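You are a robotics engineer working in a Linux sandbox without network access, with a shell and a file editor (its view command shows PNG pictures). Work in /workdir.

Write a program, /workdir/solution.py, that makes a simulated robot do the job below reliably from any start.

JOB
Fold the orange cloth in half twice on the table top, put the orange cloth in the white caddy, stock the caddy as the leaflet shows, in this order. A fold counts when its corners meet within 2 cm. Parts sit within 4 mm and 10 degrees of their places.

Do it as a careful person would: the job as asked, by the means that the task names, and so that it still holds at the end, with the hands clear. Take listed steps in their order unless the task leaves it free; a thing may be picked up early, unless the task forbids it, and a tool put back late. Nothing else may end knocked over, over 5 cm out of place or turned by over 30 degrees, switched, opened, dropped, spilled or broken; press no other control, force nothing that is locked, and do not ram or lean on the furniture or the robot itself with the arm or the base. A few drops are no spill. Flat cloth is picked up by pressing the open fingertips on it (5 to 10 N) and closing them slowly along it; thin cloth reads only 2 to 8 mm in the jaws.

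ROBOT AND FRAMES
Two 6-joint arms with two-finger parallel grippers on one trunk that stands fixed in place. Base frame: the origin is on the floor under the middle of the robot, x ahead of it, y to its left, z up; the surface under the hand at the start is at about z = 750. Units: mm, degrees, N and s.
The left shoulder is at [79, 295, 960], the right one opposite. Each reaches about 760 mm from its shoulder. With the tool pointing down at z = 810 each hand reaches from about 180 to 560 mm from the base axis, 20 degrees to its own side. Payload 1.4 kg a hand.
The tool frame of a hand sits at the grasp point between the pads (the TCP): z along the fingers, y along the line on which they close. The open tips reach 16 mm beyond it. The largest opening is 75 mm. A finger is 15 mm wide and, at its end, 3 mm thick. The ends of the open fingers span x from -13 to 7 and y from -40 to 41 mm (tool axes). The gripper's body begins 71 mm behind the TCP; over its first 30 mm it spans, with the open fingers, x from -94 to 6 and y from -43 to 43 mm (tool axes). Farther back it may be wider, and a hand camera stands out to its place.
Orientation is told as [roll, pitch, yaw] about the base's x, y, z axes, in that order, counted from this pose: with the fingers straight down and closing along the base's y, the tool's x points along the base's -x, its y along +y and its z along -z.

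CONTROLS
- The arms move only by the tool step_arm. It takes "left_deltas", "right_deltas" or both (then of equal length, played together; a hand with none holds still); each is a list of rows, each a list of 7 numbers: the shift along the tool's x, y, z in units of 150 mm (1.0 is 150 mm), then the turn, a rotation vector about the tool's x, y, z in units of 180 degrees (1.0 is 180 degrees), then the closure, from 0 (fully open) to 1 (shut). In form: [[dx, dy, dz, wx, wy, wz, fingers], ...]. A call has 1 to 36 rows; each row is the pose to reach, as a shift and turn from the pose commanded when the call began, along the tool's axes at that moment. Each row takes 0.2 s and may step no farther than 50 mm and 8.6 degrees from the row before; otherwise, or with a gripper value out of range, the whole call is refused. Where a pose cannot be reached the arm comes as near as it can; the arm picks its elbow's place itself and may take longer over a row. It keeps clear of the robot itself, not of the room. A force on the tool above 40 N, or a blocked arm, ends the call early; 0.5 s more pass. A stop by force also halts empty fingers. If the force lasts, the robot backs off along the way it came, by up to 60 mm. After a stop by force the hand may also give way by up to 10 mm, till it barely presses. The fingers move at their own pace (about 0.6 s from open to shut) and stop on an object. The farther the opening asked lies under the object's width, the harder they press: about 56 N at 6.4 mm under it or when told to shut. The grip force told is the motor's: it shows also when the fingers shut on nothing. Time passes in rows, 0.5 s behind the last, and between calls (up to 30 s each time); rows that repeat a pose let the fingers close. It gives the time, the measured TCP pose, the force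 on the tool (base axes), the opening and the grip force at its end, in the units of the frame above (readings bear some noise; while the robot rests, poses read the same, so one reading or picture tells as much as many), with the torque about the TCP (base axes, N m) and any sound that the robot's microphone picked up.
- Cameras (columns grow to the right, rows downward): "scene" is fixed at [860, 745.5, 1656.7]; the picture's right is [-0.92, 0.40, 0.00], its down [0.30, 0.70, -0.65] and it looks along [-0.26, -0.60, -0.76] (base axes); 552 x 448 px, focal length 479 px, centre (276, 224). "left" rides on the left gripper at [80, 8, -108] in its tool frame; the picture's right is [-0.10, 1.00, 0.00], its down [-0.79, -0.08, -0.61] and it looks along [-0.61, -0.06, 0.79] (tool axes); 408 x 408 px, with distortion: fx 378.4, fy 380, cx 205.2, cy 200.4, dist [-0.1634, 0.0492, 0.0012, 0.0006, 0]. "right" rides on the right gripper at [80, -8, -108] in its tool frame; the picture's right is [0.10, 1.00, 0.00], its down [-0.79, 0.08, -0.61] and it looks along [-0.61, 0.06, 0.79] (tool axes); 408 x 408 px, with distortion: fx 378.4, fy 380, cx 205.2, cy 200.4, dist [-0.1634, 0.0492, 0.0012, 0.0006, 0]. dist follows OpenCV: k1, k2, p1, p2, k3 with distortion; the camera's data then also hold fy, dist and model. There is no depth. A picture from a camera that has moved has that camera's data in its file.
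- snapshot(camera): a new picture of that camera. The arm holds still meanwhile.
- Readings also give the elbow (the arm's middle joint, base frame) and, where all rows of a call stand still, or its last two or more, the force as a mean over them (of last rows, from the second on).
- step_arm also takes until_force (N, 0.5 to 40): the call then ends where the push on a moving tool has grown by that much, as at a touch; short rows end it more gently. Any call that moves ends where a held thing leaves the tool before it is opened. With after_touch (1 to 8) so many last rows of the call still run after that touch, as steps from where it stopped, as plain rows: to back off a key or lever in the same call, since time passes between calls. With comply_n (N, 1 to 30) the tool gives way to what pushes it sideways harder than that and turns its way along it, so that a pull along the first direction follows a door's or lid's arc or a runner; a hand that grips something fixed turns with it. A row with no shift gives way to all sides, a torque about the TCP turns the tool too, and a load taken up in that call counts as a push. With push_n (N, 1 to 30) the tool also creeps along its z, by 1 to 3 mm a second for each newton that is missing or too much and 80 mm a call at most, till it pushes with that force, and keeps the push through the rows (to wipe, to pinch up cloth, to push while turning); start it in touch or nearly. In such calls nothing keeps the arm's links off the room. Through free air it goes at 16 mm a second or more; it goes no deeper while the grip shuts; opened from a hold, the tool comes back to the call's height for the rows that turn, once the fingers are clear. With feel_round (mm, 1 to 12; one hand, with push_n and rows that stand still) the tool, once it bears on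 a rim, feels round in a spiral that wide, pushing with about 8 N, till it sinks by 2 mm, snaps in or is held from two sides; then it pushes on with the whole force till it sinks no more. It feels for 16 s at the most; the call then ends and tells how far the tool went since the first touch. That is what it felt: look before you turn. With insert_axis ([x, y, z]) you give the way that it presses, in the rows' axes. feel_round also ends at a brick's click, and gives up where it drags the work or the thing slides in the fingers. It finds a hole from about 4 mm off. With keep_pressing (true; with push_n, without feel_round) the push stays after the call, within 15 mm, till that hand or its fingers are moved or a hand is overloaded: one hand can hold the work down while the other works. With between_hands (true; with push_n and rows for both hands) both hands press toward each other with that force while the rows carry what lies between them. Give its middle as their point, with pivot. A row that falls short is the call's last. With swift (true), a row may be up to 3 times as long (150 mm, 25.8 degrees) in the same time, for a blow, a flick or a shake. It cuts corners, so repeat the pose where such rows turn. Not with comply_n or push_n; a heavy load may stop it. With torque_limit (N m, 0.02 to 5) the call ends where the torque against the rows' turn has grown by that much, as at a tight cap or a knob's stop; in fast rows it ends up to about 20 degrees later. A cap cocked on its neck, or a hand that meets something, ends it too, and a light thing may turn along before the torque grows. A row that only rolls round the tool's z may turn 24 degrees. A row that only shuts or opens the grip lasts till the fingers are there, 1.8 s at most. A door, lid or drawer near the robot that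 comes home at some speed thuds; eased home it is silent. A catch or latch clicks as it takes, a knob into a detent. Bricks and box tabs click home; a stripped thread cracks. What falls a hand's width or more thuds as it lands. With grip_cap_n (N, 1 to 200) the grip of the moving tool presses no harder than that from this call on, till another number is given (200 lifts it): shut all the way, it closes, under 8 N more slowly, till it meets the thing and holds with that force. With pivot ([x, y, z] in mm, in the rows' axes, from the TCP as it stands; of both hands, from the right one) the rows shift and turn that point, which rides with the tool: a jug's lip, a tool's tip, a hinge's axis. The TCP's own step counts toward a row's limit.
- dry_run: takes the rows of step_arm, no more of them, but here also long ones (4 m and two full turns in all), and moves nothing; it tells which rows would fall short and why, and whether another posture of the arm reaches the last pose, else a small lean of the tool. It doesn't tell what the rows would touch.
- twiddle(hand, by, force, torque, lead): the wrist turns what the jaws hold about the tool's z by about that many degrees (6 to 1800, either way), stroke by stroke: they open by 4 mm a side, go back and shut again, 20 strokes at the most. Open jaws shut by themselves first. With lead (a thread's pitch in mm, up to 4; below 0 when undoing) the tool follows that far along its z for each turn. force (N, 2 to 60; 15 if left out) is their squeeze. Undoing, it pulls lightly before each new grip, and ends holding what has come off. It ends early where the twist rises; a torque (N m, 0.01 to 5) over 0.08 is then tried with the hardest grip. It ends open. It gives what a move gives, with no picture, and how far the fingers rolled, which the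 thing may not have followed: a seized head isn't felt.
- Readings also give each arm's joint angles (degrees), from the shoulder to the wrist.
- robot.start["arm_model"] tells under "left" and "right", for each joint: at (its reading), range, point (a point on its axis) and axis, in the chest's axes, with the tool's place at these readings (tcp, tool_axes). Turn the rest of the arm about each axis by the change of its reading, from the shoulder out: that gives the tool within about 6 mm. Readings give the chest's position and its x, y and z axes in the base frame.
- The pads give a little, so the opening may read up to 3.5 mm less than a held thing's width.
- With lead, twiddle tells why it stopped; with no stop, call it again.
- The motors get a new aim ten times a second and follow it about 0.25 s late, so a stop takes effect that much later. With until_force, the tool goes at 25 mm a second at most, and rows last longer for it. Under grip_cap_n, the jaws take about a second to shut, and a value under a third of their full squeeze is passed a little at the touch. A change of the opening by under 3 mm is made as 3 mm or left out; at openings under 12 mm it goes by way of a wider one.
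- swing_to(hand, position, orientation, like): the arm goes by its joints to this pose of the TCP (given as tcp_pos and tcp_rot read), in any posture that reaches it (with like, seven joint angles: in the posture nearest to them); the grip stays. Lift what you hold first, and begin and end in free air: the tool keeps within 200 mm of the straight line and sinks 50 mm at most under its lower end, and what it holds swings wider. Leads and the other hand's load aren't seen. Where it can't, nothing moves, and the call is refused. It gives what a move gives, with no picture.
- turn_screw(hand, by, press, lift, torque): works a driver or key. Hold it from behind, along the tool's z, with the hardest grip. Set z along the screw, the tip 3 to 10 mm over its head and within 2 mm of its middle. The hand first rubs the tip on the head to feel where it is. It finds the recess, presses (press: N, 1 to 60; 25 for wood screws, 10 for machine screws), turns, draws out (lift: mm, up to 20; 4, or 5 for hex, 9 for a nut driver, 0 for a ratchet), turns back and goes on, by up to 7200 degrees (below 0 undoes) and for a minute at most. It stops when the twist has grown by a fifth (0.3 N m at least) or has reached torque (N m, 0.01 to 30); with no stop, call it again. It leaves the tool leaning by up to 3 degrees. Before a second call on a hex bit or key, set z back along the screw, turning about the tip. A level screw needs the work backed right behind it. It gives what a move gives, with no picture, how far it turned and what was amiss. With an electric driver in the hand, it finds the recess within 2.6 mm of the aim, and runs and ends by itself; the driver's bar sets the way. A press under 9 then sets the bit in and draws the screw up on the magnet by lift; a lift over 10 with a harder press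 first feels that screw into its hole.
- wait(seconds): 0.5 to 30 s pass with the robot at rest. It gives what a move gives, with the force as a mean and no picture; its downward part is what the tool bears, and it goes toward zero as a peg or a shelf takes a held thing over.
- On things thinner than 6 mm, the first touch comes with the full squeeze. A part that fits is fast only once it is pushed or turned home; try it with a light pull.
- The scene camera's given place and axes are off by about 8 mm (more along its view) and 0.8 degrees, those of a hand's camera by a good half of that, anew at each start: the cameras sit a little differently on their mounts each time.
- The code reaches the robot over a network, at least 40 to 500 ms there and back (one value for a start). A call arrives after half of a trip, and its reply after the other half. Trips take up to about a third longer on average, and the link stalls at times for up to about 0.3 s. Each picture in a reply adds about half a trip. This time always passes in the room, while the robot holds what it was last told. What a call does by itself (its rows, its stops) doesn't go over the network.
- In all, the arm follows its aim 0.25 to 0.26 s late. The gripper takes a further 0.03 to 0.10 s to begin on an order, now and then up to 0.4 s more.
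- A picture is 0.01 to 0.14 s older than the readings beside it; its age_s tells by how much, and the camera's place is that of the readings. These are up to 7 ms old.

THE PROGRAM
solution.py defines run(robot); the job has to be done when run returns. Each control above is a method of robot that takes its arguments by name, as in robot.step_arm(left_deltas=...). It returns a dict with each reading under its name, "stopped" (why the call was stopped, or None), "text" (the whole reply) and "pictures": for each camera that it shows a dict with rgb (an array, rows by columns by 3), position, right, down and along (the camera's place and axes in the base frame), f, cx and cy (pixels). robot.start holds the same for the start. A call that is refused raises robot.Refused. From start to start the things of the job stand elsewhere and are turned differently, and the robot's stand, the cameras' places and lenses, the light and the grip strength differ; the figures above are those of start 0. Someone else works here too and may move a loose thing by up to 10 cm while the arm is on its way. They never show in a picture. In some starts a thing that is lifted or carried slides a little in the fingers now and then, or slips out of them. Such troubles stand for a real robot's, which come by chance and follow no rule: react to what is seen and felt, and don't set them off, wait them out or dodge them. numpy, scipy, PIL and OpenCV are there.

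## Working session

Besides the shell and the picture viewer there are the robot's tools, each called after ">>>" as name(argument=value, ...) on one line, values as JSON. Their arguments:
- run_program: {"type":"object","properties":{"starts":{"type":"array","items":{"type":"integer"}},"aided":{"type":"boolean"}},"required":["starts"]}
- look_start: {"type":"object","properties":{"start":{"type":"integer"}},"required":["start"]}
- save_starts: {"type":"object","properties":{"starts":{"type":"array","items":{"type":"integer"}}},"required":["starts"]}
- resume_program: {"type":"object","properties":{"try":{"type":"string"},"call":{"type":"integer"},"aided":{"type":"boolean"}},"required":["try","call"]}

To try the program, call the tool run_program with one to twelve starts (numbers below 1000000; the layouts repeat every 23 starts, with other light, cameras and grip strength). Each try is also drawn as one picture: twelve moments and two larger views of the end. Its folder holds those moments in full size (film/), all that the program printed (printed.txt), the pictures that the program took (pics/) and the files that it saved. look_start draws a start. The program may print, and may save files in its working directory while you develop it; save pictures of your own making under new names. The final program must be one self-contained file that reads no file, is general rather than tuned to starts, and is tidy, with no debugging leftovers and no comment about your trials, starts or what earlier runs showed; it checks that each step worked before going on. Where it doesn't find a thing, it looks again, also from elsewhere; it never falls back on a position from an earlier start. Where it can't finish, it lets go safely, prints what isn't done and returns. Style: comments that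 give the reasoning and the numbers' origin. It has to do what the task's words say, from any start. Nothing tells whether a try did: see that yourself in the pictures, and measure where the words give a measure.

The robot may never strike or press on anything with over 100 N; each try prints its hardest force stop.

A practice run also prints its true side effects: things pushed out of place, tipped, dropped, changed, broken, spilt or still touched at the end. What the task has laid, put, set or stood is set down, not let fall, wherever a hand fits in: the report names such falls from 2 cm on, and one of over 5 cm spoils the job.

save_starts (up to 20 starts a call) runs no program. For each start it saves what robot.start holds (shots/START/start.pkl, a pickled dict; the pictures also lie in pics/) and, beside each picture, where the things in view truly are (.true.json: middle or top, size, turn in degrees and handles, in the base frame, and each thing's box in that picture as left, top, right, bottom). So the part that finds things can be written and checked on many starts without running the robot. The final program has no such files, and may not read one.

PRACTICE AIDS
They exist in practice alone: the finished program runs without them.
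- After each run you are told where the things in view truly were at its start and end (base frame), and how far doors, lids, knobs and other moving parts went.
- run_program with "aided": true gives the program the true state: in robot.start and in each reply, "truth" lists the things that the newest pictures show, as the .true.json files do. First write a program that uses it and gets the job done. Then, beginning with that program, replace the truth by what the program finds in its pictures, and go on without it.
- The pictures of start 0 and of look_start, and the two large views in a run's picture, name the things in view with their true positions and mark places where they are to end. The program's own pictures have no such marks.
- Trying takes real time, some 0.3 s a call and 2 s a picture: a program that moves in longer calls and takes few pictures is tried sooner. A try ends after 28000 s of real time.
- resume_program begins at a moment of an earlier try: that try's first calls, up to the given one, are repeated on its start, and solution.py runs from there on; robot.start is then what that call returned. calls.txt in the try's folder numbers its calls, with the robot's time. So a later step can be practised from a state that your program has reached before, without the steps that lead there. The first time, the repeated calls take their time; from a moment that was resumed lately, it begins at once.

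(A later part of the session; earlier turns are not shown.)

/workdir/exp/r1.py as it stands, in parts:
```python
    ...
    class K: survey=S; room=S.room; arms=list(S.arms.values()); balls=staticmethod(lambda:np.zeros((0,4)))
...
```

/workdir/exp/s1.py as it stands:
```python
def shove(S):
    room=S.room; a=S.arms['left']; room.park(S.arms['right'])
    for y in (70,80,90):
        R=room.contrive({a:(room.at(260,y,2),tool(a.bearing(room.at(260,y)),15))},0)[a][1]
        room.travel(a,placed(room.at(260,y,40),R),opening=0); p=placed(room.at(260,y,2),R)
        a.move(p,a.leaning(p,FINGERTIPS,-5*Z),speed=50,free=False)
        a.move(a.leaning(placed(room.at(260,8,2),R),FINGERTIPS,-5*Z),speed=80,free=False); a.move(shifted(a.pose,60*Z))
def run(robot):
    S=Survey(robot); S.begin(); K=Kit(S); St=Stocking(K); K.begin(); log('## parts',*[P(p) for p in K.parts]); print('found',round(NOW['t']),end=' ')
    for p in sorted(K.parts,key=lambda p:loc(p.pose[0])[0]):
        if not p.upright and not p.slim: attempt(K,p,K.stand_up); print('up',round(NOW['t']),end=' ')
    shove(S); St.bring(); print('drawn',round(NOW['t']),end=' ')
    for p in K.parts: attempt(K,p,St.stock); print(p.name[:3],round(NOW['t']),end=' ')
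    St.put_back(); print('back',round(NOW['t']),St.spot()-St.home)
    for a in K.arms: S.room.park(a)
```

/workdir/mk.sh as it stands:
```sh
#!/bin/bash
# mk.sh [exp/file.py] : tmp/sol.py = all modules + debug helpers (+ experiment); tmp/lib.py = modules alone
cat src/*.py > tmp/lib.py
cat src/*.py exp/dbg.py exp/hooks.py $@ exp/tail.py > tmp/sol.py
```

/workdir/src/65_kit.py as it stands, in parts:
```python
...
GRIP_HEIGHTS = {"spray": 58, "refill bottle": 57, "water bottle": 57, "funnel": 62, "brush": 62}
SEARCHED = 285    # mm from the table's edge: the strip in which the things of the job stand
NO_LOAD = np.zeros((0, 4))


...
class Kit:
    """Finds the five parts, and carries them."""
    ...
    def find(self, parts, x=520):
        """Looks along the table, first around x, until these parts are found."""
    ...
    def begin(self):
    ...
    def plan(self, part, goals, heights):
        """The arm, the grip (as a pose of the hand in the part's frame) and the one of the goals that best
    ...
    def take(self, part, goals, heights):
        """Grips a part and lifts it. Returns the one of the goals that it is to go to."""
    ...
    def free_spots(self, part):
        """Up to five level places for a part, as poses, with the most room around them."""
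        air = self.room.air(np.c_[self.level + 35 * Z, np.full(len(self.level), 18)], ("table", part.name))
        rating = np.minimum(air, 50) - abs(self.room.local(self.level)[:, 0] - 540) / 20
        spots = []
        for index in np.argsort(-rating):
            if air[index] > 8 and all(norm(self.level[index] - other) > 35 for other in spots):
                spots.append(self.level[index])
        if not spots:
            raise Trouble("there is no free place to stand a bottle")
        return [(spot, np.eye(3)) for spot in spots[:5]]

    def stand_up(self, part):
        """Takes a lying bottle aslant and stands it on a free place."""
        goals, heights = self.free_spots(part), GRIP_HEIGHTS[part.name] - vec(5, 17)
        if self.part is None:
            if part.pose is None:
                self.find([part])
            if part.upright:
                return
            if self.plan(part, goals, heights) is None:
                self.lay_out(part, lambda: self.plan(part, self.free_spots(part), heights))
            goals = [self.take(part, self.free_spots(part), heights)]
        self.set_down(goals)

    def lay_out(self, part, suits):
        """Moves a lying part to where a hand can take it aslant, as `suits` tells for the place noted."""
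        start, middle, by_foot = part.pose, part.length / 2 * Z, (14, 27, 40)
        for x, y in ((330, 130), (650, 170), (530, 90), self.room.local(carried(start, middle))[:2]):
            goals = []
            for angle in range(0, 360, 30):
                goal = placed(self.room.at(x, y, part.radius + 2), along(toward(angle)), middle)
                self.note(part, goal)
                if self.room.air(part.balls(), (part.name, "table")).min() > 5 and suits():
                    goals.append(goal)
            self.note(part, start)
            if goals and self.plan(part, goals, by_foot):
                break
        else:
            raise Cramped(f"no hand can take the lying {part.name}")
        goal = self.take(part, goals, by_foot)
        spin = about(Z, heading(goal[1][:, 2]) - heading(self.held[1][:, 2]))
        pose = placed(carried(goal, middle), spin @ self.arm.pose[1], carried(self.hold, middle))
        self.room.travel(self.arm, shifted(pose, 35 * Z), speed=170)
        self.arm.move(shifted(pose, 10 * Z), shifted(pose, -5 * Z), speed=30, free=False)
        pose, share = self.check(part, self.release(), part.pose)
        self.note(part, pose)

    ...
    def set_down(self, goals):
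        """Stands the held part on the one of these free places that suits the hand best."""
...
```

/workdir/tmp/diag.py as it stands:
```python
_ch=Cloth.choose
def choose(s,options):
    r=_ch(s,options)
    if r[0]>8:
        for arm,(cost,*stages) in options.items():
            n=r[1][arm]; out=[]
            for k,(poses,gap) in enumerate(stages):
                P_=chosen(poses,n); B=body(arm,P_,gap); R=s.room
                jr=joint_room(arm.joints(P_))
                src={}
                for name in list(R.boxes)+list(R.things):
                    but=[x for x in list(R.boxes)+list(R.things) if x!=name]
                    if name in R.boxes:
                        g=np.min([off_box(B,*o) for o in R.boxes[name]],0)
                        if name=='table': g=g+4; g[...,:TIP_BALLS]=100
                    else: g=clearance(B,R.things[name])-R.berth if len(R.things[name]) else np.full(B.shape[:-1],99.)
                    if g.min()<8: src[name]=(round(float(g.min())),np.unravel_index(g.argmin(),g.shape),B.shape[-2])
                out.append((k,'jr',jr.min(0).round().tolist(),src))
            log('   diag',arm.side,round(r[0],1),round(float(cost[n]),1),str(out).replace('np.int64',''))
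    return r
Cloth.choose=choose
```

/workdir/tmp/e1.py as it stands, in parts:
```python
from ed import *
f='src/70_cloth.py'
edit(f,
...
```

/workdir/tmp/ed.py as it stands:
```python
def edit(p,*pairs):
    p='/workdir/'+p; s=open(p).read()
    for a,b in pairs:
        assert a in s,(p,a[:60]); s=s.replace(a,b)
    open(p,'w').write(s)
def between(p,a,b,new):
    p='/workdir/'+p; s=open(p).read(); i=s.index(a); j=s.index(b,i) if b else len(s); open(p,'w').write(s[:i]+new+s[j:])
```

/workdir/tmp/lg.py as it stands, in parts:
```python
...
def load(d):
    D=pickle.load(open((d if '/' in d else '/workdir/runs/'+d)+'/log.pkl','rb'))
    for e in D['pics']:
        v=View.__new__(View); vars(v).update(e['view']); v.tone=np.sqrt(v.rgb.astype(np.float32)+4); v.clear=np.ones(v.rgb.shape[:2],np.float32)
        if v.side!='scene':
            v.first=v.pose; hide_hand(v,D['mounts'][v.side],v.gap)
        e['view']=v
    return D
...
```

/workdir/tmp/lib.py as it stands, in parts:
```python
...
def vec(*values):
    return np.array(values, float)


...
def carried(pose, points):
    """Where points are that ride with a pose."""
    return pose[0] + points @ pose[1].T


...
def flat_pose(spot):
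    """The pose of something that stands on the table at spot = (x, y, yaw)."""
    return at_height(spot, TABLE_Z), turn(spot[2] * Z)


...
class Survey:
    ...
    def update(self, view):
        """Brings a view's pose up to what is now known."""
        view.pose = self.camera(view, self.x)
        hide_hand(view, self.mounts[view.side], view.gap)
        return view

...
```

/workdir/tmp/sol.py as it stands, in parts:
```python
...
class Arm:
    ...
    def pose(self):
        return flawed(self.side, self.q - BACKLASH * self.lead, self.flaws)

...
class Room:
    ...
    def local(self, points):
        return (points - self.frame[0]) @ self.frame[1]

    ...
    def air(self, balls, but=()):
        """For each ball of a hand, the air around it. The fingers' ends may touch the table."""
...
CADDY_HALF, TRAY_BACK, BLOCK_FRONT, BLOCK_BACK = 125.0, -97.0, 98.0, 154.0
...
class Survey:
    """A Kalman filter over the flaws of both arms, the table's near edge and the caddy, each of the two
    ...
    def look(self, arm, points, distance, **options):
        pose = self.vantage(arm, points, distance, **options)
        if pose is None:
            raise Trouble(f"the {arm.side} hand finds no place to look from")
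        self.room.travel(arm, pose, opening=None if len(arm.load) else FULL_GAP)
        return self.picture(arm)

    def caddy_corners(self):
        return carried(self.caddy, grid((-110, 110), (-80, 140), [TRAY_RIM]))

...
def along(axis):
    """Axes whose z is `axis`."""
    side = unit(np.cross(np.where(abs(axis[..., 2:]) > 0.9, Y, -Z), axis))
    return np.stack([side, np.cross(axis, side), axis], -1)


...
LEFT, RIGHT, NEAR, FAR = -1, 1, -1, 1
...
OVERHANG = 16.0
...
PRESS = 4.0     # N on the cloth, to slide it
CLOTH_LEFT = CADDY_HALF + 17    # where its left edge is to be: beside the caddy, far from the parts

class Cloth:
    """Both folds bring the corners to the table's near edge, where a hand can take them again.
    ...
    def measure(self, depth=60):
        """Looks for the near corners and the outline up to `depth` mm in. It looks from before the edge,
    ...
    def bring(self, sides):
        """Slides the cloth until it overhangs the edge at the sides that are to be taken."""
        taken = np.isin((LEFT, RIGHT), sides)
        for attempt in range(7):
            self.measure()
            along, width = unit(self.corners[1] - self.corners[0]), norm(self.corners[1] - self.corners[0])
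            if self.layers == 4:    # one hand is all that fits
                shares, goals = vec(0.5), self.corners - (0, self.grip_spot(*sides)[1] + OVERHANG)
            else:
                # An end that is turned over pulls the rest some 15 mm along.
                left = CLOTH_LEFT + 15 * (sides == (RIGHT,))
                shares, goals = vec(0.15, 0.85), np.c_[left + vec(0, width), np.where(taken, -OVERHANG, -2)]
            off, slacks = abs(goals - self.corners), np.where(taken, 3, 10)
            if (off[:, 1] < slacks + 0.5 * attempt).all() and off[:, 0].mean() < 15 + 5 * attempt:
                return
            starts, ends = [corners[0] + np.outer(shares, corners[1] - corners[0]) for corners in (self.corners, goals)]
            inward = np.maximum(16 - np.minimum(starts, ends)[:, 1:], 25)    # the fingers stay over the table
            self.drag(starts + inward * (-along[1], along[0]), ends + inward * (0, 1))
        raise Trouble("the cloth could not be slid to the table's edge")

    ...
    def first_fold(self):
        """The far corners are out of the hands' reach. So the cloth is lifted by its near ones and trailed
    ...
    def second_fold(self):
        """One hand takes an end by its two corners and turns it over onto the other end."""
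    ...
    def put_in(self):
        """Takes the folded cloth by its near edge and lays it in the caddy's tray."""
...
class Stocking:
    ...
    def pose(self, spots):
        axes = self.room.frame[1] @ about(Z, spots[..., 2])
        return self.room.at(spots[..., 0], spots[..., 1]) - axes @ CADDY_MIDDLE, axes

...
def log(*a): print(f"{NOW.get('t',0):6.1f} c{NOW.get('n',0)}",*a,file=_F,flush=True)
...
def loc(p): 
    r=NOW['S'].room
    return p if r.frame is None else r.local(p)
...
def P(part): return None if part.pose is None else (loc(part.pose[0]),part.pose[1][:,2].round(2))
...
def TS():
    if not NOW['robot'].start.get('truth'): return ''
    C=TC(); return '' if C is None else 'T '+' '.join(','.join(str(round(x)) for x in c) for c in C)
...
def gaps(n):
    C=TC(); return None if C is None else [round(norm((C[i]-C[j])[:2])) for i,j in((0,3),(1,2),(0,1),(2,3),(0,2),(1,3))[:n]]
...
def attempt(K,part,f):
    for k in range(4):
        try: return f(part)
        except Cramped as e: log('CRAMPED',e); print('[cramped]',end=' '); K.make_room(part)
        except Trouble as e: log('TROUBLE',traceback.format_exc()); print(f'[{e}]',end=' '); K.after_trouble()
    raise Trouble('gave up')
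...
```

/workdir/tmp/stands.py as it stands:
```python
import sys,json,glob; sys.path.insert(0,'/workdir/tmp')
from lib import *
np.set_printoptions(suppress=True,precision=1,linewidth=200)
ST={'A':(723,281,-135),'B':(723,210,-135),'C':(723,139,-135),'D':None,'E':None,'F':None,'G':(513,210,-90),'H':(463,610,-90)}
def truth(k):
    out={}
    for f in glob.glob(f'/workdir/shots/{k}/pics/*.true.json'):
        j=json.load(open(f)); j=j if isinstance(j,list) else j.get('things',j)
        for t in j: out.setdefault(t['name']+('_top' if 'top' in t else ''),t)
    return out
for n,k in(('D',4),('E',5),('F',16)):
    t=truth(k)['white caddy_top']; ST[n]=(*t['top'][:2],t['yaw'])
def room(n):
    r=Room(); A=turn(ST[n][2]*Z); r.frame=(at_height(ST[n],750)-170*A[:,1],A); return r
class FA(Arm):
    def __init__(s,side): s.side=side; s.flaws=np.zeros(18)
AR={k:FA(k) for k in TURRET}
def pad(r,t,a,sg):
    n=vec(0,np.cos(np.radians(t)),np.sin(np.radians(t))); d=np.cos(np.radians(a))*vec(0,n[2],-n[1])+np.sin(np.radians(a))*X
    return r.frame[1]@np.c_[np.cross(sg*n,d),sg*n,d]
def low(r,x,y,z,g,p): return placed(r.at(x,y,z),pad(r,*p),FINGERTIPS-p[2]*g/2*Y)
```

```bash
cd /workdir; cat tmp/parts.py | head -30; cat > tmp/zone.py <<'EOF'
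import json,glob,numpy as np,pickle
G={}; exec(open('/workdir/tmp/lib.py').read(),G); globals().update(G)
names=('sealed blue spray','small refill bottle','small water bottle','orange funnel','neck brush')
for k in range(23):
    T=[]
    for f in glob.glob(f'/workdir/shots/{k}/pics/*.true.json'): T+=json.load(open(f))['things']
    c=next((t for t in T if t['name'].startswith('white caddy') and 'top' in t),None)
    if c is None: print(k,'-'); continue
    f=flat_pose(vec(*c['top'][:2],c['yaw'])); F=carried(f,-170*Y),f[1]
    out=[]
    for n in names:
        t=next((t for t in T if t['name'].startswith(n) and 'centre' in t),None)
        out.append('   ?    ' if t is None else '%3d,%3d%s'%(*((vec(*t['centre'])-F[0])@F[1])[:2],'L' if t['tilt']>30 else ' '))
    print(k,*out,sep='  ')
EOF
python tmp/zone.py
```

```text
from stands import *
names=['sealed blue spray','small refill bottle','small water bottle','orange funnel','neck brush','kit board']
for k in range(23):
    T=truth(k); c=T.get('white caddy_top')
    if c is None: print(k,'no caddy'); continue
    A=turn(c['yaw']*Z); o=at_height(c['top'],750)-170*A[:,1]; line=f'{k:2d}'
    for n in names:
        t=T.get(n)
        if t is None: line+=' | -'; continue
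        p=(vec(*t['centre'])-o)@A; line+=f" | {p[0]:.0f},{p[1]:.0f},{p[2]:.0f}"+(f" y{wrap(t['yaw']-c['yaw']):.0f}" if n=='kit board' or (p[2]<25 and 'funnel' not in n) else '')
    print(line)
print({n:{a:b for a,b in truth(8)[n].items() if a!='box'} for n in names})
0  453, 46   483,128   529, 87   498,197   564,186 
1  560, 96   480,125   447, 33   480,218   547,218 
2  539,145   554, 78   498, 78   454, 40   547,215 
3  483,131   545, 61   456, 78   506,200   570,183 
4  581,162   391,125L  516,127   493,219   559,220 
5  568,144   408,115L  529, 26   451,226   576,214 
6  384, 77L  478,134   540, 51   522,199   586,185 
7  637, 89L  519,131   520, 66   458,207   560,207 
8  580,133   516,141   537, 71   449,244   574,203 
9  657, 92L  575,157   475, 75   453,246   557,204 
10  647,184L  392,118L  551, 56   475,206   540,218 
11  659, 91L  499,133   531, 63   449, 69   568,203 
12  461,235   574, 84   469,143   451, 30   559,201 
13 -
14  382, 19L  473,102   651,148L  449,235   557,204 
15  644,186L  391, 46L  642,102L  479,211   545,217 
16  574,167   388,150L  474, 54   492,212   557,209 
17  477, 58   447,123   562, 73   456,187   521,201 
18  557,139   461, 57   524, 66   454,251   573,183 
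19  540,172   553, 97   481, 58   457,136   546,224 
20  590,132   406,113L  497, 51   497,201   562,211 
21  574,115   644, 55L  491, 40   480,115   559,186 
22  591,149   456, 58   456,153   489,216   555,211 
```

```bash
cd /workdir/tmp; cat > e.py <<'EOF'
from ed import *
between('src/65_kit.py','    def stand_up(self, part):','    def lay_out(self, part, suits):','''    def clear(self, part):
        """Stands a bottle on a free place, if it lies or is in the way of the work on the cloth."""
        goals = self.free_spots(part)
        if self.part is None:
            if part.pose is None:
                self.find([part])
            if part.upright and (self.room.local(part.pose[0])[:2] > CLOTH_WORK).any():
                return
            heights = GRIP_HEIGHTS[part.name] - (vec(0) if part.upright else vec(5, 17))
            if not part.upright and self.plan(part, goals, heights) is None:
                self.lay_out(part, lambda: self.plan(part, self.free_spots(part), heights))
            goals = [self.take(part, self.free_spots(part), heights)]
        self.set_down(goals)

''')
edit('src/65_kit.py',
 ('NO_LOAD = np.zeros((0, 4))\n','CLOTH_WORK = vec(500, 65)    # a hand at the cloth\'s right end reaches this far to the right and into the table\nNO_LOAD = np.zeros((0, 4))\n'),
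 ('''        rating = np.minimum(air, 50) - abs(self.room.local(self.level)[:, 0] - 540) / 20
''','''        places = self.room.local(self.level)[:, :2]
        air[(places < CLOTH_WORK + 35).all(1)] = 0
        rating = np.minimum(air, 50) - abs(places[:, 0] - 540) / 20
'''))
EOF
python e.py; cd ..; cat > exp/f1.py <<'EOF'
def run(robot):
    S=Survey(robot); S.begin(); K=Kit(S); K.begin(); log('## parts',*[P(p) for p in K.parts]); print('found',round(NOW['t']),end=' ')
    for p in sorted(K.parts,key=lambda p:loc(p.pose[0])[0]):
        t=NOW['t']
        if not p.slim and loc(p.pose[0])[0]<500: attempt(K,p,K.clear); print('up',round(NOW['t']),end=' ') if NOW['t']>t else 0
    C=Cloth(K); S.room.berth=8; C.first_fold(); C.measure(140); print('F1',gaps(2),round(NOW['t']),end=' ')
    C.second_fold(); C.measure(140); print('F2',gaps(6),round(NOW['t']),end=' ')
    C.put_in(); S.look(C.hands[LEFT],S.caddy_corners(),300); log('STATE in',TS()); print('in',gaps(6),round(NOW['t']))
EOF
sed -i 's/K.stand_up/K.clear/' exp/s1.py
./mk.sh tmp/diag.py exp/f1.py; for k in 1 2 11 12 18 21; do python fake.py $k; grep -E "diag|## rolling|contrive|## plan" tmp/fk/log.txt | grep -vE "diag right [0-9]{4}" | sed 's/array//g'| cut -c1-330; done
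```

```text
found 14 up 36 s 3.0 3.0 F1 [243, 246] 132 s 6.0 F2 [243, 246, 249, 216, 339, 335] 195 s 12.0 in [243, 246, 249, 216, 339, 335] 236
1 time 236 cpu 4.4
  14.0 c6 ## plan water bottle ('right', 13, ([-3.,  0., 56.]), ([639.9, 139.6,   3. ])) 0.4s
 105.7 c65   contrive {'l': (([164., 178., 180.]), ([ 5., -0., -0.]), 0.0)}
 132.4 c82 ## rolling 1.6 -1 left [45. 10.  1.] [ 40. -10.  -1.] 0.3s
 132.4 c82 ## rolling 0.1 1 left [ 40. -10.  -1.] [70. 10.  1.] 0.3s
 154.0 c94 ## rolling 0.4 1 left [ 35. -10.  -1.] [70.  16.5  1. ] 0.3s
found 13 s 3.0 3.0 F1 [242, 246] 113 s 6.0 F2 [242, 246, 248, 216, 338, 334] 178 s 12.0 in [242, 246, 248, 216, 338, 334] 225
2 time 225 cpu 4.4
  58.8 c28   contrive {'r': (([366., -38., 197.]), ([-8., -0.,  1.]), 0.0)}
  58.8 c28   contrive {'r': (([366., -45., 235.]), ([-10.,  -4.,   7.]), 0.0)}
  58.8 c28   contrive {'r': (([366., -45., 193.]), ([-8., -0.,  3.]), 0.0)}
 112.8 c66 ## rolling 1.6 -1 left [45. 10.  1.] [ 40. -10.  -1.] 0.3s
 112.8 c66    diag left 25.9 0.1 [(0, 'jr', [98.0, 84.0, 10.0, 34.0, 80.0, 25.0], {'funnel': (-6, ((2), (32)), 67)}), (1, 'jr', [114.0, 76.0, 12.0, 20.0, 22.0, 31.0], {}), (2, 'jr', [115.0, 62.0, 50.0, 40.0, 20.0, 78.0], {})]
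 112.8 c66 ## rolling 25.9 1 left [ 40. -10.  -1.] [70. 10.  1.] 0.3s
 139.6 c78 ## rolling 5.9 -1 left [45. 10.  1.] [ 40.  -16.5  -1. ] 0.3s
 167.2 c92   contrive {'l': (([369.,  32.,  39.]), ([-19.,  -3.,   4.]), 0.0)}
found 14 s 3.0 3.0 F1 [242, 246] 109 s 6.0 F2 [242, 246, 248, 215, 338, 334] 171 s 12.0 in [242, 246, 248, 215, 338, 334] 212
11 time 213 cpu 3.8
 108.8 c66 ## rolling 1.6 -1 left [45. 10.  1.] [ 40. -10.  -1.] 0.3s
 108.8 c66 ## rolling 0.1 1 left [ 40. -10.  -1.] [70. 10.  1.] 0.3s
 130.4 c78 ## rolling 0.4 1 left [ 35. -10.  -1.] [70.  16.5  1. ] 0.3s
found 13 s 3.0 3.0 F1 [243, 246] 113 s 6.0 F2 [243, 246, 248, 215, 338, 334] 177 s 12.0 in [243, 246, 248, 215, 338, 334] 224
12 time 224 cpu 4.4
  58.8 c28   contrive {'r': (([366., -38., 197.]), ([-7., -0.,  4.]), 0.0)}
  58.8 c28   contrive {'r': (([366., -45., 235.]), ([-13.,  -4.,   2.]), 0.0)}
  58.8 c28   contrive {'r': (([366., -45., 193.]), ([-10.,  -0.,   1.]), 0.0)}
 113.0 c66    diag left 9.5 1.5 [(0, 'jr', [121.0, 67.0, 74.0, 58.0, 43.0, 87.0], {}), (1, 'jr', [125.0, 81.0, 17.0, 11.0, 38.0, 53.0], {}), (2, 'jr', [98.0, 96.0, 7.0, 40.0, 79.0, 25.0], {'funnel': (1, ((0), (32)), 67)})]
 113.0 c66 ## rolling 9.5 -1 left [45. 10.  1.] [ 40. -10.  -1.] 0.3s
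 113.0 c66    diag left 52.3 0.0 [(0, 'jr', [99.0, 81.0, 7.0, 17.0, 81.0, 25.0], {'beam': (-4, ((1), (60)), 67), 'turrets': (7, ((1), (61)), 67), 'funnel': (-6, ((2), (32)), 67)}), (1, 'jr', [114.0, 77.0, 9.0, 20.0, 25.0, 34.0], {}), (2, 'jr', [115.0, 62.0, 50.0, 40.0, 20.0, 78.0], {})]
 113.0 c66 ## rolling 52.3 1 left [ 45. -10.  -1.] [70. 10.  1.] 0.3s
 139.6 c78    diag left 30.9 1.5 [(0, 'jr', [121.0, 67.0, 74.0, 58.0, 43.0, 87.0], {}), (1, 'jr', [123.0, 82.0, 16.0, 11.0, 36.0, 52.0], {}), (2, 'jr', [93.0, 93.0, 8.0, 38.0, 70.0, 29.0], {'beam': (5, ((1), (50)), 67), 'funnel': (-4, ((0), (32)), 67)})]
 139.6 c78 ## rolling 30.9 -1 left [45. 10.  1.] [ 40.  -16.5  -1. ] 0.3s
 158.8 c86   contrive {'l': (([361.,  46.,  62.]), ([10., -2., -2.]), 0.0)}
 167.0 c92   contrive {'l': (([369.,  32.,  39.]), ([ -4., -13.,  -8.]), 0.1)}
found 13 up 37 s 3.0 3.0 F1 [243, 246] 131 s 6.0 F2 [243, 246, 248, 215, 338, 334] 196 s 12.0 in [243, 246, 248, 215, 338, 334] 241
18 time 241 cpu 4.1
  12.8 c6 ## plan refill bottle ('right', 0, ([-3.,  0., 57.]), ([670.3, 179.9,   3. ])) 0.2s
  76.3 c43   contrive {'r': (([365., -12.,  45.]), ([-5.,  0., -1.]), 0.0)}
 131.2 c82    diag left 53.2 2.0 [(0, 'jr', [136.0, 74.0, 53.0, 79.0, 48.0, 69.0], {}), (1, 'jr', [102.0, 85.0, 17.0, 3.0, 54.0, 62.0], {}), (2, 'jr', [76.0, 92.0, 32.0, 74.0, 69.0, 41.0], {'beam': (-11, ((1), (53)), 67)})]
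 131.2 c82 ## rolling 53.2 -1 left [45. 10.  1.] [ 30. -10.  -1.] 0.3s
 131.2 c82 ## rolling 6.3 1 left [ 30. -10.  -1.] [60. 10.  1.] 0.3s
 156.2 c94    diag left 68.2 1.4 [(0, 'jr', [75.0, 87.0, 38.0, 76.0, 69.0, 45.0], {'beam': (-7, ((1), (53)), 67)}), (1, 'jr', [86.0, 82.0, 14.0, 2.0, 45.0, 49.0], {}), (2, 'jr', [131.0, 71.0, 48.0, 49.0, 31.0, 68.0], {})]
 156.2 c94 ## rolling 68.2 1 left [ 30. -10.  -1.] [60.  16.5  1. ] 0.3s
 168.1 c101   contrive {'l': (([241.,  34.,  99.]), ([ 6.,  2., 11.]), 0.0)}
found 14 up 41 s 3.0 3.0 F1 [242, 245] 152 s 6.0 F2 [242, 245, 248, 216, 338, 334] 225 s 12.0 in [242, 245, 248, 216, 338, 334] 267
21 time 267 cpu 4.5
  13.6 c6 ## plan water bottle ('right', 13, ([-3.,  0., 56.]), ([670., 180.,   3.])) 0.5s
 123.1 c67   contrive {'r': (([365., 178., 180.]), ([ 5., -0., -0.]), 0.0)}
 151.6 c84    diag left 50.1 3.9 [(0, 'jr', [81.0, 63.0, 71.0, 25.0, 45.0, 106.0], {'table': (2, ((2), (42)), 67), 'caddy': (5, ((2), (31)), 67)}), (1, 'jr', [84.0, 60.0, 9.0, 63.0, 46.0, 88.0], {'beam': (-12, ((2), (58)), 67)}), (2, 'jr', [87.0, 77.0, 45.0, 47.0, 42.0, 84.0], {'table': (3, ((0), (31)), 67), 'funnel': (6, ((2), 
 151.6 c84 ## rolling 50.1 -1 left [30. 40.  1.] [ 30. -40.  -1.] 0.3s
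 151.6 c84    diag left 43.3 3.4 [(0, 'jr', [91.0, 73.0, 47.0, 44.0, 42.0, 92.0], {'table': (2, ((2), (40)), 67)}), (1, 'jr', [93.0, 60.0, 6.0, 81.0, 45.0, 91.0], {'beam': (-11, ((3), (58)), 67)}), (2, 'jr', [75.0, 66.0, 67.0, 27.0, 39.0, 97.0], {'table': (1, ((0), (30)), 67)})]
 151.6 c84 ## rolling 43.3 1 left [ 30. -40.  -1.] [40. 40.  1.] 0.3s
 185.6 c96    diag left 69.9 3.4 [(0, 'jr', [89.0, 72.0, 51.0, 41.0, 42.0, 95.0], {'table': (2, ((2), (40)), 67)}), (1, 'jr', [92.0, 56.0, 5.0, 77.0, 45.0, 97.0], {'beam': (-13, ((3), (58)), 67), 'turrets': (2, ((2), (58)), 67)}), (2, 'jr', [77.0, 61.0, 68.0, 21.0, 38.0, 102.0], {'table': (-10, ((0), (30)), 67)})]
 185.6 c96 ## rolling 69.9 1 left [ 30. -40.  -1.] [40.  46.5  1. ] 0.3s
 197.3 c103   contrive {'l': (([318.,  10.,  87.]), ([14.,  3.,  4.]), 0.0)}
 197.3 c103   contrive {'l': (([280.,  22.,  99.]), ([-1.,  9.,  1.]), 0.0)}
 197.3 c103   contrive {'l': (([241.,  34.,  99.]), ([-10.,   2.,   1.]), 0.0)}
 214.9 c111   contrive {'l': (([170.,   8.,  20.]), ([-13.,  -2.,   4.]), 0.0)}
```

```bash
cd /workdir/tmp; cat > e.py <<'EOF'
from ed import *
edit('src/70_cloth.py',
 ('''                # An end that is turned over pulls the rest some 15 mm along.
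                left = CLOTH_LEFT + 15 * (sides == (RIGHT,))
                shares, goals = vec(0.15, 0.85), np.c_[left + vec(0, width), np.where(taken, -OVERHANG, -2)]
''','''                shares, goals = vec(0.15, 0.85), np.c_[CLOTH_LEFT + vec(0, width), np.where(taken, -OVERHANG, -2)]
'''),
 ('CLOTH_LEFT = CADDY_HALF + 17 ','CLOTH_LEFT = CADDY_HALF + 20 '))
EOF
python e.py; cd ..; ./mk.sh exp/f1.py; python fake.py 17; cp tmp/sol.py solution.py; python -c "print([2415+k for k in (1,2,12,17,18,21,3,9)], 2415%23)"
```

```text
found 14 up 36 s 3.0 3.0 F1 [242, 246] 132 s 6.0 F2 [242, 246, 248, 215, 337, 334] 195 s 12.0 in [242, 246, 248, 215, 337, 334] 237
17 time 237 cpu 4.2
[2416, 2417, 2427, 2432, 2433, 2436, 2418, 2424] 0
```

>>> run_program(starts=[2416,2417,2427,2432,2433,2436,2418,2424], aided=true)

```text
start 2416: the program ran to its end; ended at 316 s after 148 calls; force stops 0; side effects: none; picture: runs/038_start2416/film.png
truly, at the start (base frame, mm): orange cloth middle [502.0, 29.0, 754.0], its own corners [[510.0, 203.0, 754.0], [327.0, 34.0, 753.0], [505.0, -136.0, 753.0], [661.0, 13.0, 753.0]], 98% lying open; table top top [885.0, -34.0, 750.0], turned -45.0 degrees; white caddy top [723.0, 210.0, 754.0], turned -135.0 degrees; sealed blue spray middle [275.0, -134.0, 814.0], turned 153.0 degrees; small refill bottle middle [352.0, -98.0, 800.0], turned -96.0 degrees; small water bottle middle [310.0, -10.0, 794.0], turned 64.0 degrees; orange funnel middle [417.0, -164.0, 787.0], turned -45.0 degrees; neck brush middle [370.0, -211.0, 812.0], turned -45.0 degrees; wiping cloth middle [429.0, -343.0, 760.0], its own corners [[440.0, -290.0, 753.0], [548.0, -319.0, 753.0], [481.0, -387.0, 760.0], [297.0, -335.0, 767.0]],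 65% lying open; kit board middle [351.0, -138.0, 769.0], turned -135.0 degrees; bottle carton lid middle [569.0, -527.0, 878.0], turned to -0.0 degrees (shut 0.0, open 150.0); bottle carton middle [576.0, -519.0, 814.0], turned -45.0 degrees; sponge middle [580.0, -169.0, 766.0]
truly, at the end (base frame, mm): orange cloth middle [710.0, 187.0, 771.0], its own corners [[712.0, 256.0, 763.0], [710.0, 262.0, 767.0], [722.0, 262.0, 771.0], [712.0, 256.0, 757.0]], 25% lying open; table top top [885.0, -34.0, 750.0], turned -45.0 degrees; white caddy top [723.0, 210.0, 754.0], turned -135.0 degrees; small refill bottle middle [352.0, -98.0, 800.0], turned -96.0 degrees; small water bottle middle [246.0, -233.0, 794.0], turned 120.0 degrees; orange funnel middle [417.0, -164.0, 787.0], turned -45.0 degrees; neck brush middle [370.0, -211.0, 812.0], turned -45.0 degrees; wiping cloth middle [429.0, -343.0, 760.0], its own corners [[440.0, -290.0, 753.0], [548.0, -319.0, 753.0], [481.0, -387.0, 760.0], [297.0, -335.0, 767.0]], 65% lying open; bottle carton lid middle [569.0, -527.0, 878.0], turned to -0.0 degrees (shut 0.0, open 150.0); bottle carton middle [576.0, -519.0, 814.0], turned -45.0 degrees; kit board middle [351.0, -138.0, 769.0], turned -135.0 degrees
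truly, parts that move: bottle carton lid turns from 0 (shut) to 150 (open) degrees: -0 at the start, -0 to -0 on the way, -0 at the end; black spray button slides from 0 (shut) to 6 (open) mm: -0 at the start, -0 to -0 on the way, -0 at the end; white spray button slides from 0 (shut) to 6 (open) mm: -0 at the start, -0 to -0 on the way, -0 at the end
found 46 up 74 s 2.6 2.6 F1 [3, 2] 196 s 4.5 F2 [2, 19, 3, 18, 19, 5] 267 s 9.6 in [0, 12, 6, 12, 12, 6] 316

start 2417: the program ran to its end; ended at 337 s after 156 calls; force stops 0; side effects: none; picture: runs/038_start2417/film.png
truly, at the start (base frame, mm): orange cloth middle [500.0, 116.0, 754.0], its own corners [[505.0, 290.0, 754.0], [326.0, 118.0, 753.0], [507.0, -48.0, 753.0], [660.0, 104.0, 753.0]], 97% lying open; table top top [885.0, 37.0, 750.0], turned -45.0 degrees; white caddy top [723.0, 281.0, 754.0], turned -135.0 degrees; sealed blue spray middle [324.0, -83.0, 814.0], turned -50.0 degrees; small refill bottle middle [266.0, -46.0, 800.0], turned -121.0 degrees; small water bottle middle [306.0, -7.0, 800.0], turned -50.0 degrees; orange funnel middle [310.0, 51.0, 781.0], turned 35.0 degrees; neck brush middle [368.0, -138.0, 812.0], turned -50.0 degrees; kit board middle [354.0, -64.0, 769.0], turned -140.0 degrees; wiping cloth middle [429.0, -272.0, 760.0], its own corners [[439.0, -219.0, 753.0], [548.0, -248.0, 753.0], [481.0, -316.0, 760.0], [297.0, -264.0, 767.0]], 65% lying open; sponge middle [580.0, -99.0, 766.0]; small funnel middle [665.0, -7.0, 784.0], turned -45.0 degrees; label middle [635.0, -262.0, 751.0], turned -45.0 degrees; label middle [659.0, -238.0, 751.0], turned -45.0 degrees; black spray button middle [740.0, -101.0, 863.0], slid to -0.0 (shut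 0.0, open 6.0); sprayer middle [740.0, -101.0, 806.0], turned -5.0 degrees
truly, at the end (base frame, mm): orange cloth middle [715.0, 267.0, 773.0], its own corners [[744.0, 338.0, 793.0], [758.0, 331.0, 794.0], [623.0, 301.0, 767.0], [743.0, 336.0, 779.0]], 26% lying open; white caddy top [723.0, 281.0, 754.0], turned -135.0 degrees; sealed blue spray middle [324.0, -83.0, 814.0], turned -50.0 degrees; small refill bottle middle [266.0, -46.0, 800.0], turned -121.0 degrees; small water bottle middle [306.0, -7.0, 800.0], turned -50.0 degrees; orange funnel middle [310.0, 51.0, 781.0], turned 35.0 degrees; white caddy middle [743.0, 261.0, 768.0], turned -135.0 degrees; bottle carton lid middle [569.0, -457.0, 878.0], turned to -0.0 degrees (shut 0.0, open 150.0); wiping cloth middle [429.0, -272.0, 760.0], its own corners [[439.0, -219.0, 753.0], [548.0, -248.0, 753.0], [481.0, -316.0, 760.0], [297.0, -264.0, 767.0]], 65% lying open; small funnel middle [665.0, -7.0, 784.0], turned -45.0 degrees; bottle carton middle [576.0, -449.0, 814.0], turned -45.0 degrees; sponge middle [580.0, -99.0, 766.0]; black spray button middle [740.0, -101.0, 863.0], slid to -0.0 (shut 0.0, open 6.0); sprayer middle [740.0, -101.0, 806.0], turned -5.0 degrees
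truly, parts that move: black spray button slides from 0 (shut) to 6 (open) mm: -0 at the start, -0 to -0 on the way, -0 at the end; bottle carton lid turns from 0 (shut) to 150 (open) degrees: -0 at the start, -0 to -0 on the way, -0 at the end; white spray button slides from 0 (shut) to 6 (open) mm: -0 at the start, -0 to -0 on the way, -0 at the end
found 50 s 2.6 3.0 F1 [6, 16] 180 s 4.0 F2 [9, 197, 12, 193, 191, 4] 287 s 8.2 in [2, 138, 16, 125, 127, 16] 337

start 2427: the program ran to its end; ended at 266 s after 123 calls; force stops 0; side effects: none; picture: runs/038_start2427/film.png
truly, at the start (base frame, mm): orange cloth middle [522.0, 104.0, 754.0], its own corners [[524.0, 278.0, 754.0], [348.0, 103.0, 753.0], [532.0, -60.0, 753.0], [682.0, 95.0, 753.0]], 96% lying open; white caddy top [723.0, 281.0, 754.0], turned -135.0 degrees; sealed blue spray middle [443.0, -92.0, 814.0], turned -132.0 degrees; small refill bottle middle [256.0, -65.0, 800.0], turned -27.0 degrees; small water bottle middle [372.0, -32.0, 800.0], turned -82.0 degrees; orange funnel middle [305.0, 60.0, 781.0], turned -44.0 degrees; neck brush middle [350.0, -137.0, 812.0], turned -45.0 degrees; kit board middle [331.0, -64.0, 769.0], turned -135.0 degrees; wiping cloth middle [429.0, -272.0, 760.0], its own corners [[439.0, -219.0, 753.0], [548.0, -248.0, 753.0], [481.0, -316.0, 760.0], [297.0, -264.0, 767.0]], 65% lying open; sponge middle [580.0, -99.0, 766.0]; small funnel middle [665.0, -7.0, 784.0], turned -45.0 degrees; label middle [635.0, -262.0, 751.0], turned -45.0 degrees; label middle [659.0, -238.0, 751.0], turned -45.0 degrees; black spray button middle [740.0, -101.0, 863.0], slid to -0.0 (shut 0.0, open 6.0); bottle carton lid middle [569.0, -457.0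, 878.0], turned to -0.0 degrees (shut 0.0, open 150.0); sprayer middle [740.0, -101.0, 806.0], turned -5.0 degrees
truly, at the end (base frame, mm): orange cloth middle [713.0, 255.0, 771.0], its own corners [[636.0, 248.0, 787.0], [640.0, 241.0, 781.0], [647.0, 235.0, 775.0], [646.0, 244.0, 792.0]], 24% lying open; white caddy top [723.0, 281.0, 754.0], turned -135.0 degrees; sealed blue spray middle [443.0, -92.0, 814.0], turned -132.0 degrees; small refill bottle middle [256.0, -65.0, 800.0], turned -27.0 degrees; small water bottle middle [372.0, -32.0, 800.0], turned -82.0 degrees; orange funnel middle [305.0, 60.0, 781.0], turned -44.0 degrees; neck brush middle [350.0, -137.0, 812.0], turned -45.0 degrees; bottle carton lid middle [569.0, -457.0, 878.0], turned to -0.0 degrees (shut 0.0, open 150.0); wiping cloth middle [429.0, -272.0, 760.0], its own corners [[439.0, -219.0, 753.0], [548.0, -248.0, 753.0], [481.0, -316.0, 760.0], [297.0, -264.0, 767.0]], 65% lying open; bottle carton middle [576.0, -449.0, 814.0], turned -45.0 degrees
truly, parts that move: black spray button slides from 0 (shut) to 6 (open) mm: -0 at the start, -0 to -0 on the way, -0 at the end; bottle carton lid turns from 0 (shut) to 150 (open) degrees: -0 at the start, -0 to -0 on the way, -0 at the end; white spray button slides from 0 (shut) to 6 (open) mm: -0 at the start, -0 to -0 on the way, -0 at the end
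found 52 s 2.7 2.5 F1 [7, 3] 149 s 4.4 F2 [21, 3, 13, 9, 15, 11] 216 s 8.6 in [11, 9, 8, 9, 17, 7] 265

start 2432: the program ran to its end; ended at 259 s after 133 calls; force stops 0; side effects: none; picture: runs/038_start2432/film.png
truly, at the start (base frame, mm): orange cloth middle [498.0, -82.0, 754.0], its own corners [[375.0, 41.0, 754.0], [376.0, -207.0, 753.0], [621.0, -190.0, 753.0], [616.0, 25.0, 753.0]], 97% lying open; table top top [800.0, 152.0, 750.0], turned 0.0 degrees; white caddy top [513.0, 210.0, 754.0], turned -90.0 degrees; sealed blue spray middle [402.0, -267.0, 814.0], turned -135.0 degrees; small refill bottle middle [467.0, -237.0, 800.0], turned 64.0 degrees; small water bottle middle [417.0, -352.0, 800.0], turned -4.0 degrees; orange funnel middle [531.0, -246.0, 787.0], turned 12.0 degrees; neck brush middle [545.0, -311.0, 812.0], turned 12.0 degrees; white caddy middle [541.0, 210.0, 768.0], turned -90.0 degrees; kit board middle [474.0, -287.0, 769.0], turned -78.0 degrees
truly, at the end (base frame, mm): orange cloth middle [526.0, 216.0, 775.0], its own corners [[491.0, 149.0, 787.0], [486.0, 152.0, 783.0], [485.0, 153.0, 776.0], [496.0, 152.0, 794.0]], 22% lying open; table top top [800.0, 152.0, 750.0], turned 0.0 degrees; sealed blue spray middle [469.0, -316.0, 814.0], turned -134.0 degrees; small refill bottle middle [467.0, -237.0, 800.0], turned 64.0 degrees; small water bottle middle [417.0, -352.0, 800.0], turned -4.0 degrees; orange funnel middle [531.0, -246.0, 787.0], turned 12.0 degrees; neck brush middle [545.0, -311.0, 812.0], turned 12.0 degrees; white caddy middle [541.0, 210.0, 768.0], turned -90.0 degrees; kit board middle [474.0, -287.0, 769.0], turned -78.0 degrees
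truly, parts that move: black spray button slides from 0 (shut) to 6 (open) mm: -0 at the start, -0 to -0 on the way, -0 at the end
found 47 up 71 s 2.5 2.2 F1 [3, 1] 139 s 6.2 F2 [19, 1, 3, 23, 4, 21] 203 s 9.0 in [6, 1, 6, 11, 7, 10] 259

start 2433: the program ran to its end; ended at 331 s after 184 calls; force stops 0; side effects: none; picture: runs/038_start2433/film.png
truly, at the start (base frame, mm): orange cloth middle [474.0, 5.0, 754.0], its own corners [[467.0, 179.0, 754.0], [300.0, -5.0, 753.0], [492.0, -158.0, 753.0], [634.0, 4.0, 753.0]], 98% lying open; table top top [850.0, -70.0, 750.0], turned -45.0 degrees; white caddy top [688.0, 175.0, 754.0], turned -135.0 degrees; sealed blue spray middle [272.0, -198.0, 814.0], turned -25.0 degrees; small refill bottle middle [282.0, -72.0, 800.0], turned 171.0 degrees; small water bottle middle [244.0, -124.0, 800.0], turned 50.0 degrees; orange funnel middle [424.0, -204.0, 781.0], turned -110.0 degrees; neck brush middle [291.0, -240.0, 812.0], turned -53.0 degrees; kit board middle [283.0, -166.0, 769.0], turned -143.0 degrees; wiping cloth middle [394.0, -378.0, 760.0], its own corners [[404.0, -325.0, 753.0], [512.0, -355.0, 753.0], [445.0, -422.0, 760.0], [262.0, -370.0, 767.0]], 65% lying open; sponge middle [544.0, -205.0, 766.0]; small funnel middle [629.0, -113.0, 784.0], turned -45.0 degrees; label middle [599.0, -369.0, 751.0], turned -45.0 degrees; sprayer middle [705.0, -207.0, 806.0], turned -5.0 degrees; label backing card middle [629.0, -375.0, 750.0], turned -45.0 degrees; spray bottle middle [705.0, -207.0, 798.0], turned -5.0 degrees
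truly, at the end (base frame, mm): orange cloth middle [668.0, 130.0, 771.0], its own corners [[590.0, 113.0, 771.0], [587.0, 129.0, 773.0], [597.0, 133.0, 768.0], [595.0, 113.0, 781.0]], 24% lying open; white caddy top [688.0, 175.0, 754.0], turned -135.0 degrees; sealed blue spray middle [272.0, -198.0, 814.0], turned -25.0 degrees; small refill bottle middle [249.0, -335.0, 794.0], turned -171.0 degrees; small water bottle middle [244.0, -124.0, 800.0], turned 50.0 degrees; orange funnel middle [424.0, -204.0, 781.0], turned -110.0 degrees; neck brush middle [291.0, -240.0, 812.0], turned -53.0 degrees; wiping cloth middle [394.0, -378.0, 760.0], its own corners [[404.0, -325.0, 753.0], [512.0, -355.0, 753.0], [445.0, -422.0, 760.0], [262.0, -370.0, 767.0]], 65% lying open; bottle carton lid middle [533.0, -563.0, 878.0], turned to -0.0 degrees (shut 0.0, open 150.0); kit board middle [283.0, -166.0, 769.0], turned -143.0 degrees; bottle carton middle [541.0, -555.0, 814.0], turned -45.0 degrees
truly, parts that move: bottle carton lid turns from 0 (shut) to 150 (open) degrees: -0 at the start, -0 to -0 on the way, -0 at the end; black spray button slides from 0 (shut) to 6 (open) mm: -0 at the start, -0 to -0 on the way, -0 at the end
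found 42 up 68 s 2.4 3.4 F1 [8, 5] 159 s 4.3 F2 [21, 5, 11, 36, 15, 31] 260 s 8.6 in [5, 11, 16, 20, 21, 18] 330

start 2436: the program ran to its end; ended at 273 s after 135 calls; force stops 0; side effects: none; picture: runs/038_start2436/film.png
truly, at the start (base frame, mm): orange cloth middle [438.0, 331.0, 754.0], its own corners [[331.0, 468.0, 754.0], [302.0, 222.0, 753.0], [547.0, 208.0, 753.0], [569.0, 423.0, 753.0]], 98% lying open; table top top [750.0, 552.0, 750.0], turned 0.0 degrees; white caddy top [463.0, 610.0, 754.0], turned -90.0 degrees; sealed blue spray middle [409.0, 36.0, 814.0], turned -172.0 degrees; small refill bottle middle [349.0, -34.0, 768.0], turned -6.0 degrees; small water bottle middle [334.0, 119.0, 800.0], turned 136.0 degrees; orange funnel middle [409.0, 130.0, 787.0], turned -18.0 degrees; neck brush middle [480.0, 51.0, 812.0], turned -1.0 degrees; white caddy middle [491.0, 610.0, 768.0], turned -90.0 degrees; small funnel middle [625.0, 365.0, 784.0], turned 0.0 degrees
truly, at the end (base frame, mm): orange cloth middle [472.0, 616.0, 772.0], its own corners [[431.0, 680.0, 762.0], [417.0, 680.0, 772.0], [430.0, 672.0, 773.0], [435.0, 676.0, 757.0]], 24% lying open; table top top [750.0, 552.0, 750.0], turned 0.0 degrees; white caddy top [463.0, 610.0, 754.0], turned -90.0 degrees; sealed blue spray middle [401.0, 37.0, 814.0], turned -172.0 degrees; small refill bottle middle [349.0, -34.0, 768.0], turned -6.0 degrees; small water bottle middle [361.0, 68.0, 800.0], turned 94.0 degrees; orange funnel middle [405.0, 127.0, 771.0], turned 3.0 degrees; neck brush middle [466.0, 52.0, 812.0], turned -3.0 degrees; white caddy middle [491.0, 610.0, 768.0], turned -90.0 degrees; small funnel middle [625.0, 365.0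, 784.0], turned 0.0 degrees
truly, parts that move: black spray button slides from 0 (shut) to 6 (open) mm: -0 at the start, -0 to -0 on the way, -0 at the end; white spray button slides from 0 (shut) to 6 (open) mm: -0 at the start, -0 to -0 on the way, -0 at the end
found 47 up 70 s 2.5 2.8 F1 [7, 14] 155 s 7.4 F2 [7, 23, 14, 4, 10, 19] 228 s 8.4 in [6, 15, 14, 6, 8, 18] 273

start 2418: the program ran to its end; ended at 267 s after 120 calls; force stops 0; side effects: none; picture: runs/038_start2418/film.png
truly, at the start (base frame, mm): orange cloth middle [499.0, -54.0, 754.0], its own corners [[489.0, 120.0, 754.0], [325.0, -67.0, 753.0], [520.0, -217.0, 753.0], [659.0, -52.0, 753.0]], 98% lying open; white caddy top [723.0, 139.0, 754.0], turned -135.0 degrees; sealed blue spray middle [354.0, -176.0, 814.0], turned -60.0 degrees; small refill bottle middle [260.0, -170.0, 800.0], turned -151.0 degrees; small water bottle middle [335.0, -119.0, 800.0], turned 18.0 degrees; orange funnel middle [386.0, -241.0, 787.0], turned -60.0 degrees; neck brush middle [329.0, -274.0, 812.0], turned -60.0 degrees; kit board middle [330.0, -199.0, 769.0], turned -150.0 degrees; wiping cloth middle [429.0, -414.0, 760.0], its own corners [[439.0, -360.0, 753.0], [548.0, -390.0, 753.0], [480.0, -458.0, 760.0], [297.0, -405.0, 767.0]], 65% lying open; sponge middle [580.0, -240.0, 766.0]; small funnel middle [665.0, -148.0, 784.0], turned -45.0 degrees; label middle [635.0, -404.0, 751.0], turned -45.0 degrees; black spray button middle [740.0, -243.0, 863.0], slid to -0.0 (shut 0.0, open 6.0); label middle [659.0, -380.0, 751.0], turned -45.0 degrees; sprayer middle [740.0, -243.0, 806.0], turned -5.0 degrees
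truly, at the end (base frame, mm): orange cloth middle [743.0, 138.0, 771.0], its own corners [[753.0, 208.0, 764.0], [744.0, 214.0, 765.0], [760.0, 212.0, 778.0], [762.0, 201.0, 762.0]], 24% lying open; white caddy top [723.0, 139.0, 754.0], turned -135.0 degrees; sealed blue spray middle [354.0, -176.0, 814.0], turned -60.0 degrees; small refill bottle middle [260.0, -170.0, 800.0], turned -151.0 degrees; small water bottle middle [335.0, -119.0, 800.0], turned 18.0 degrees; orange funnel middle [386.0, -241.0, 787.0], turned -60.0 degrees; neck brush middle [329.0, -274.0, 812.0], turned -60.0 degrees; wiping cloth middle [429.0, -414.0, 760.0], its own corners [[439.0, -360.0, 753.0], [548.0, -390.0, 753.0], [480.0, -458.0, 760.0], [297.0, -405.0, 767.0]], 65% lying open; kit board middle [330.0, -199.0, 769.0], turned -150.0 degrees; bottle carton lid middle [569.0, -598.0, 878.0], turned to -0.0 degrees (shut 0.0, open 150.0); small funnel middle [665.0, -148.0, 784.0], turned -45.0 degrees; bottle carton middle [576.0, -590.0, 814.0], turned -45.0 degrees; sponge middle [580.0, -240.0, 766.0]
truly, parts that move: black spray button slides from 0 (shut) to 6 (open) mm: -0 at the start, -0 to -0 on the way, -0 at the end; bottle carton lid turns from 0 (shut) to 150 (open) degrees: -0 at the start, -0 to -0 on the way, -0 at the end; white spray button slides from 0 (shut) to 6 (open) mm: -0 at the start, -0 to -0 on the way, -0 at the end
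found 49 s 2.6 2.2 F1 [9, 3] 140 s 4.6 F2 [8, 17, 9, 7, 9, 17] 214 s 9.8 in [11, 16, 11, 11, 8, 22] 266

start 2424: the program ran to its end; ended at 313 s after 140 calls; force stops 0; side effects: none; picture: runs/038_start2424/film.png
truly, at the start (base frame, mm): orange cloth middle [517.0, 29.0, 754.0], its own corners [[529.0, 202.0, 754.0], [343.0, 37.0, 753.0], [517.0, -136.0, 753.0], [676.0, 10.0, 753.0]], 98% lying open; table top top [885.0, -34.0, 750.0], turned -45.0 degrees; sealed blue spray middle [203.0, -200.0, 765.0], turned -42.0 degrees; small refill bottle middle [307.0, -188.0, 800.0], turned -32.0 degrees; small water bottle middle [320.0, -59.0, 800.0], turned -45.0 degrees; orange funnel middle [456.0, -165.0, 781.0], turned 49.0 degrees; neck brush middle [353.0, -208.0, 812.0], turned -45.0 degrees; kit board middle [334.0, -136.0, 769.0], turned -135.0 degrees; wiping cloth middle [429.0, -343.0, 760.0], its own corners [[440.0, -290.0, 753.0], [548.0, -319.0, 753.0], [481.0, -387.0, 760.0], [297.0, -335.0, 767.0]], 65% lying open; sponge middle [580.0, -169.0, 766.0]
truly, at the end (base frame, mm): orange cloth middle [714.0, 189.0, 770.0], its own corners [[716.0, 264.0, 761.0], [716.0, 265.0, 767.0], [735.0, 263.0, 770.0], [709.0, 263.0, 757.0]], 26% lying open; table top top [885.0, -34.0, 750.0], turned -45.0 degrees; white caddy top [723.0, 210.0, 754.0], turned -135.0 degrees; sealed blue spray middle [203.0, -200.0, 765.0], turned -42.0 degrees; small refill bottle middle [307.0, -188.0, 800.0], turned -32.0 degrees; small water bottle middle [320.0, -59.0, 800.0], turned -45.0 degrees; orange funnel middle [456.0, -165.0, 781.0], turned 49.0 degrees; neck brush middle [353.0, -208.0, 812.0], turned -45.0 degrees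; wiping cloth middle [429.0, -343.0, 760.0], its own corners [[440.0, -290.0, 753.0], [548.0, -319.0, 753.0], [481.0, -387.0, 760.0], [297.0, -335.0, 767.0]], 65% lying open; bottle carton lid middle [569.0, -527.0, 878.0], turned to -0.0 degrees (shut 0.0, open 150.0); kit board middle [334.0, -136.0, 769.0], turned -135.0 degrees; bottle carton middle [576.0, -519.0, 814.0], turned -45.0 degrees
truly, parts that move: black spray button slides from 0 (shut) to 6 (open) mm: -0 at the start, -0 to -0 on the way, -0 at the end; white spray button slides from 0 (shut) to 6 (open) mm: -0 at the start, -0 to -0 on the way, -0 at the end; bottle carton lid turns from 0 (shut) to 150 (open) degrees: -0 at the start, -0 to -0 on the way, -0 at the end
found 52 s 2.6 2.7 F1 [2, 5] 147 s 4.6 F2 [3, 20, 6, 16, 15, 7] 255 s 10.0 in [7, 19, 1, 26, 19, 7] 312
```

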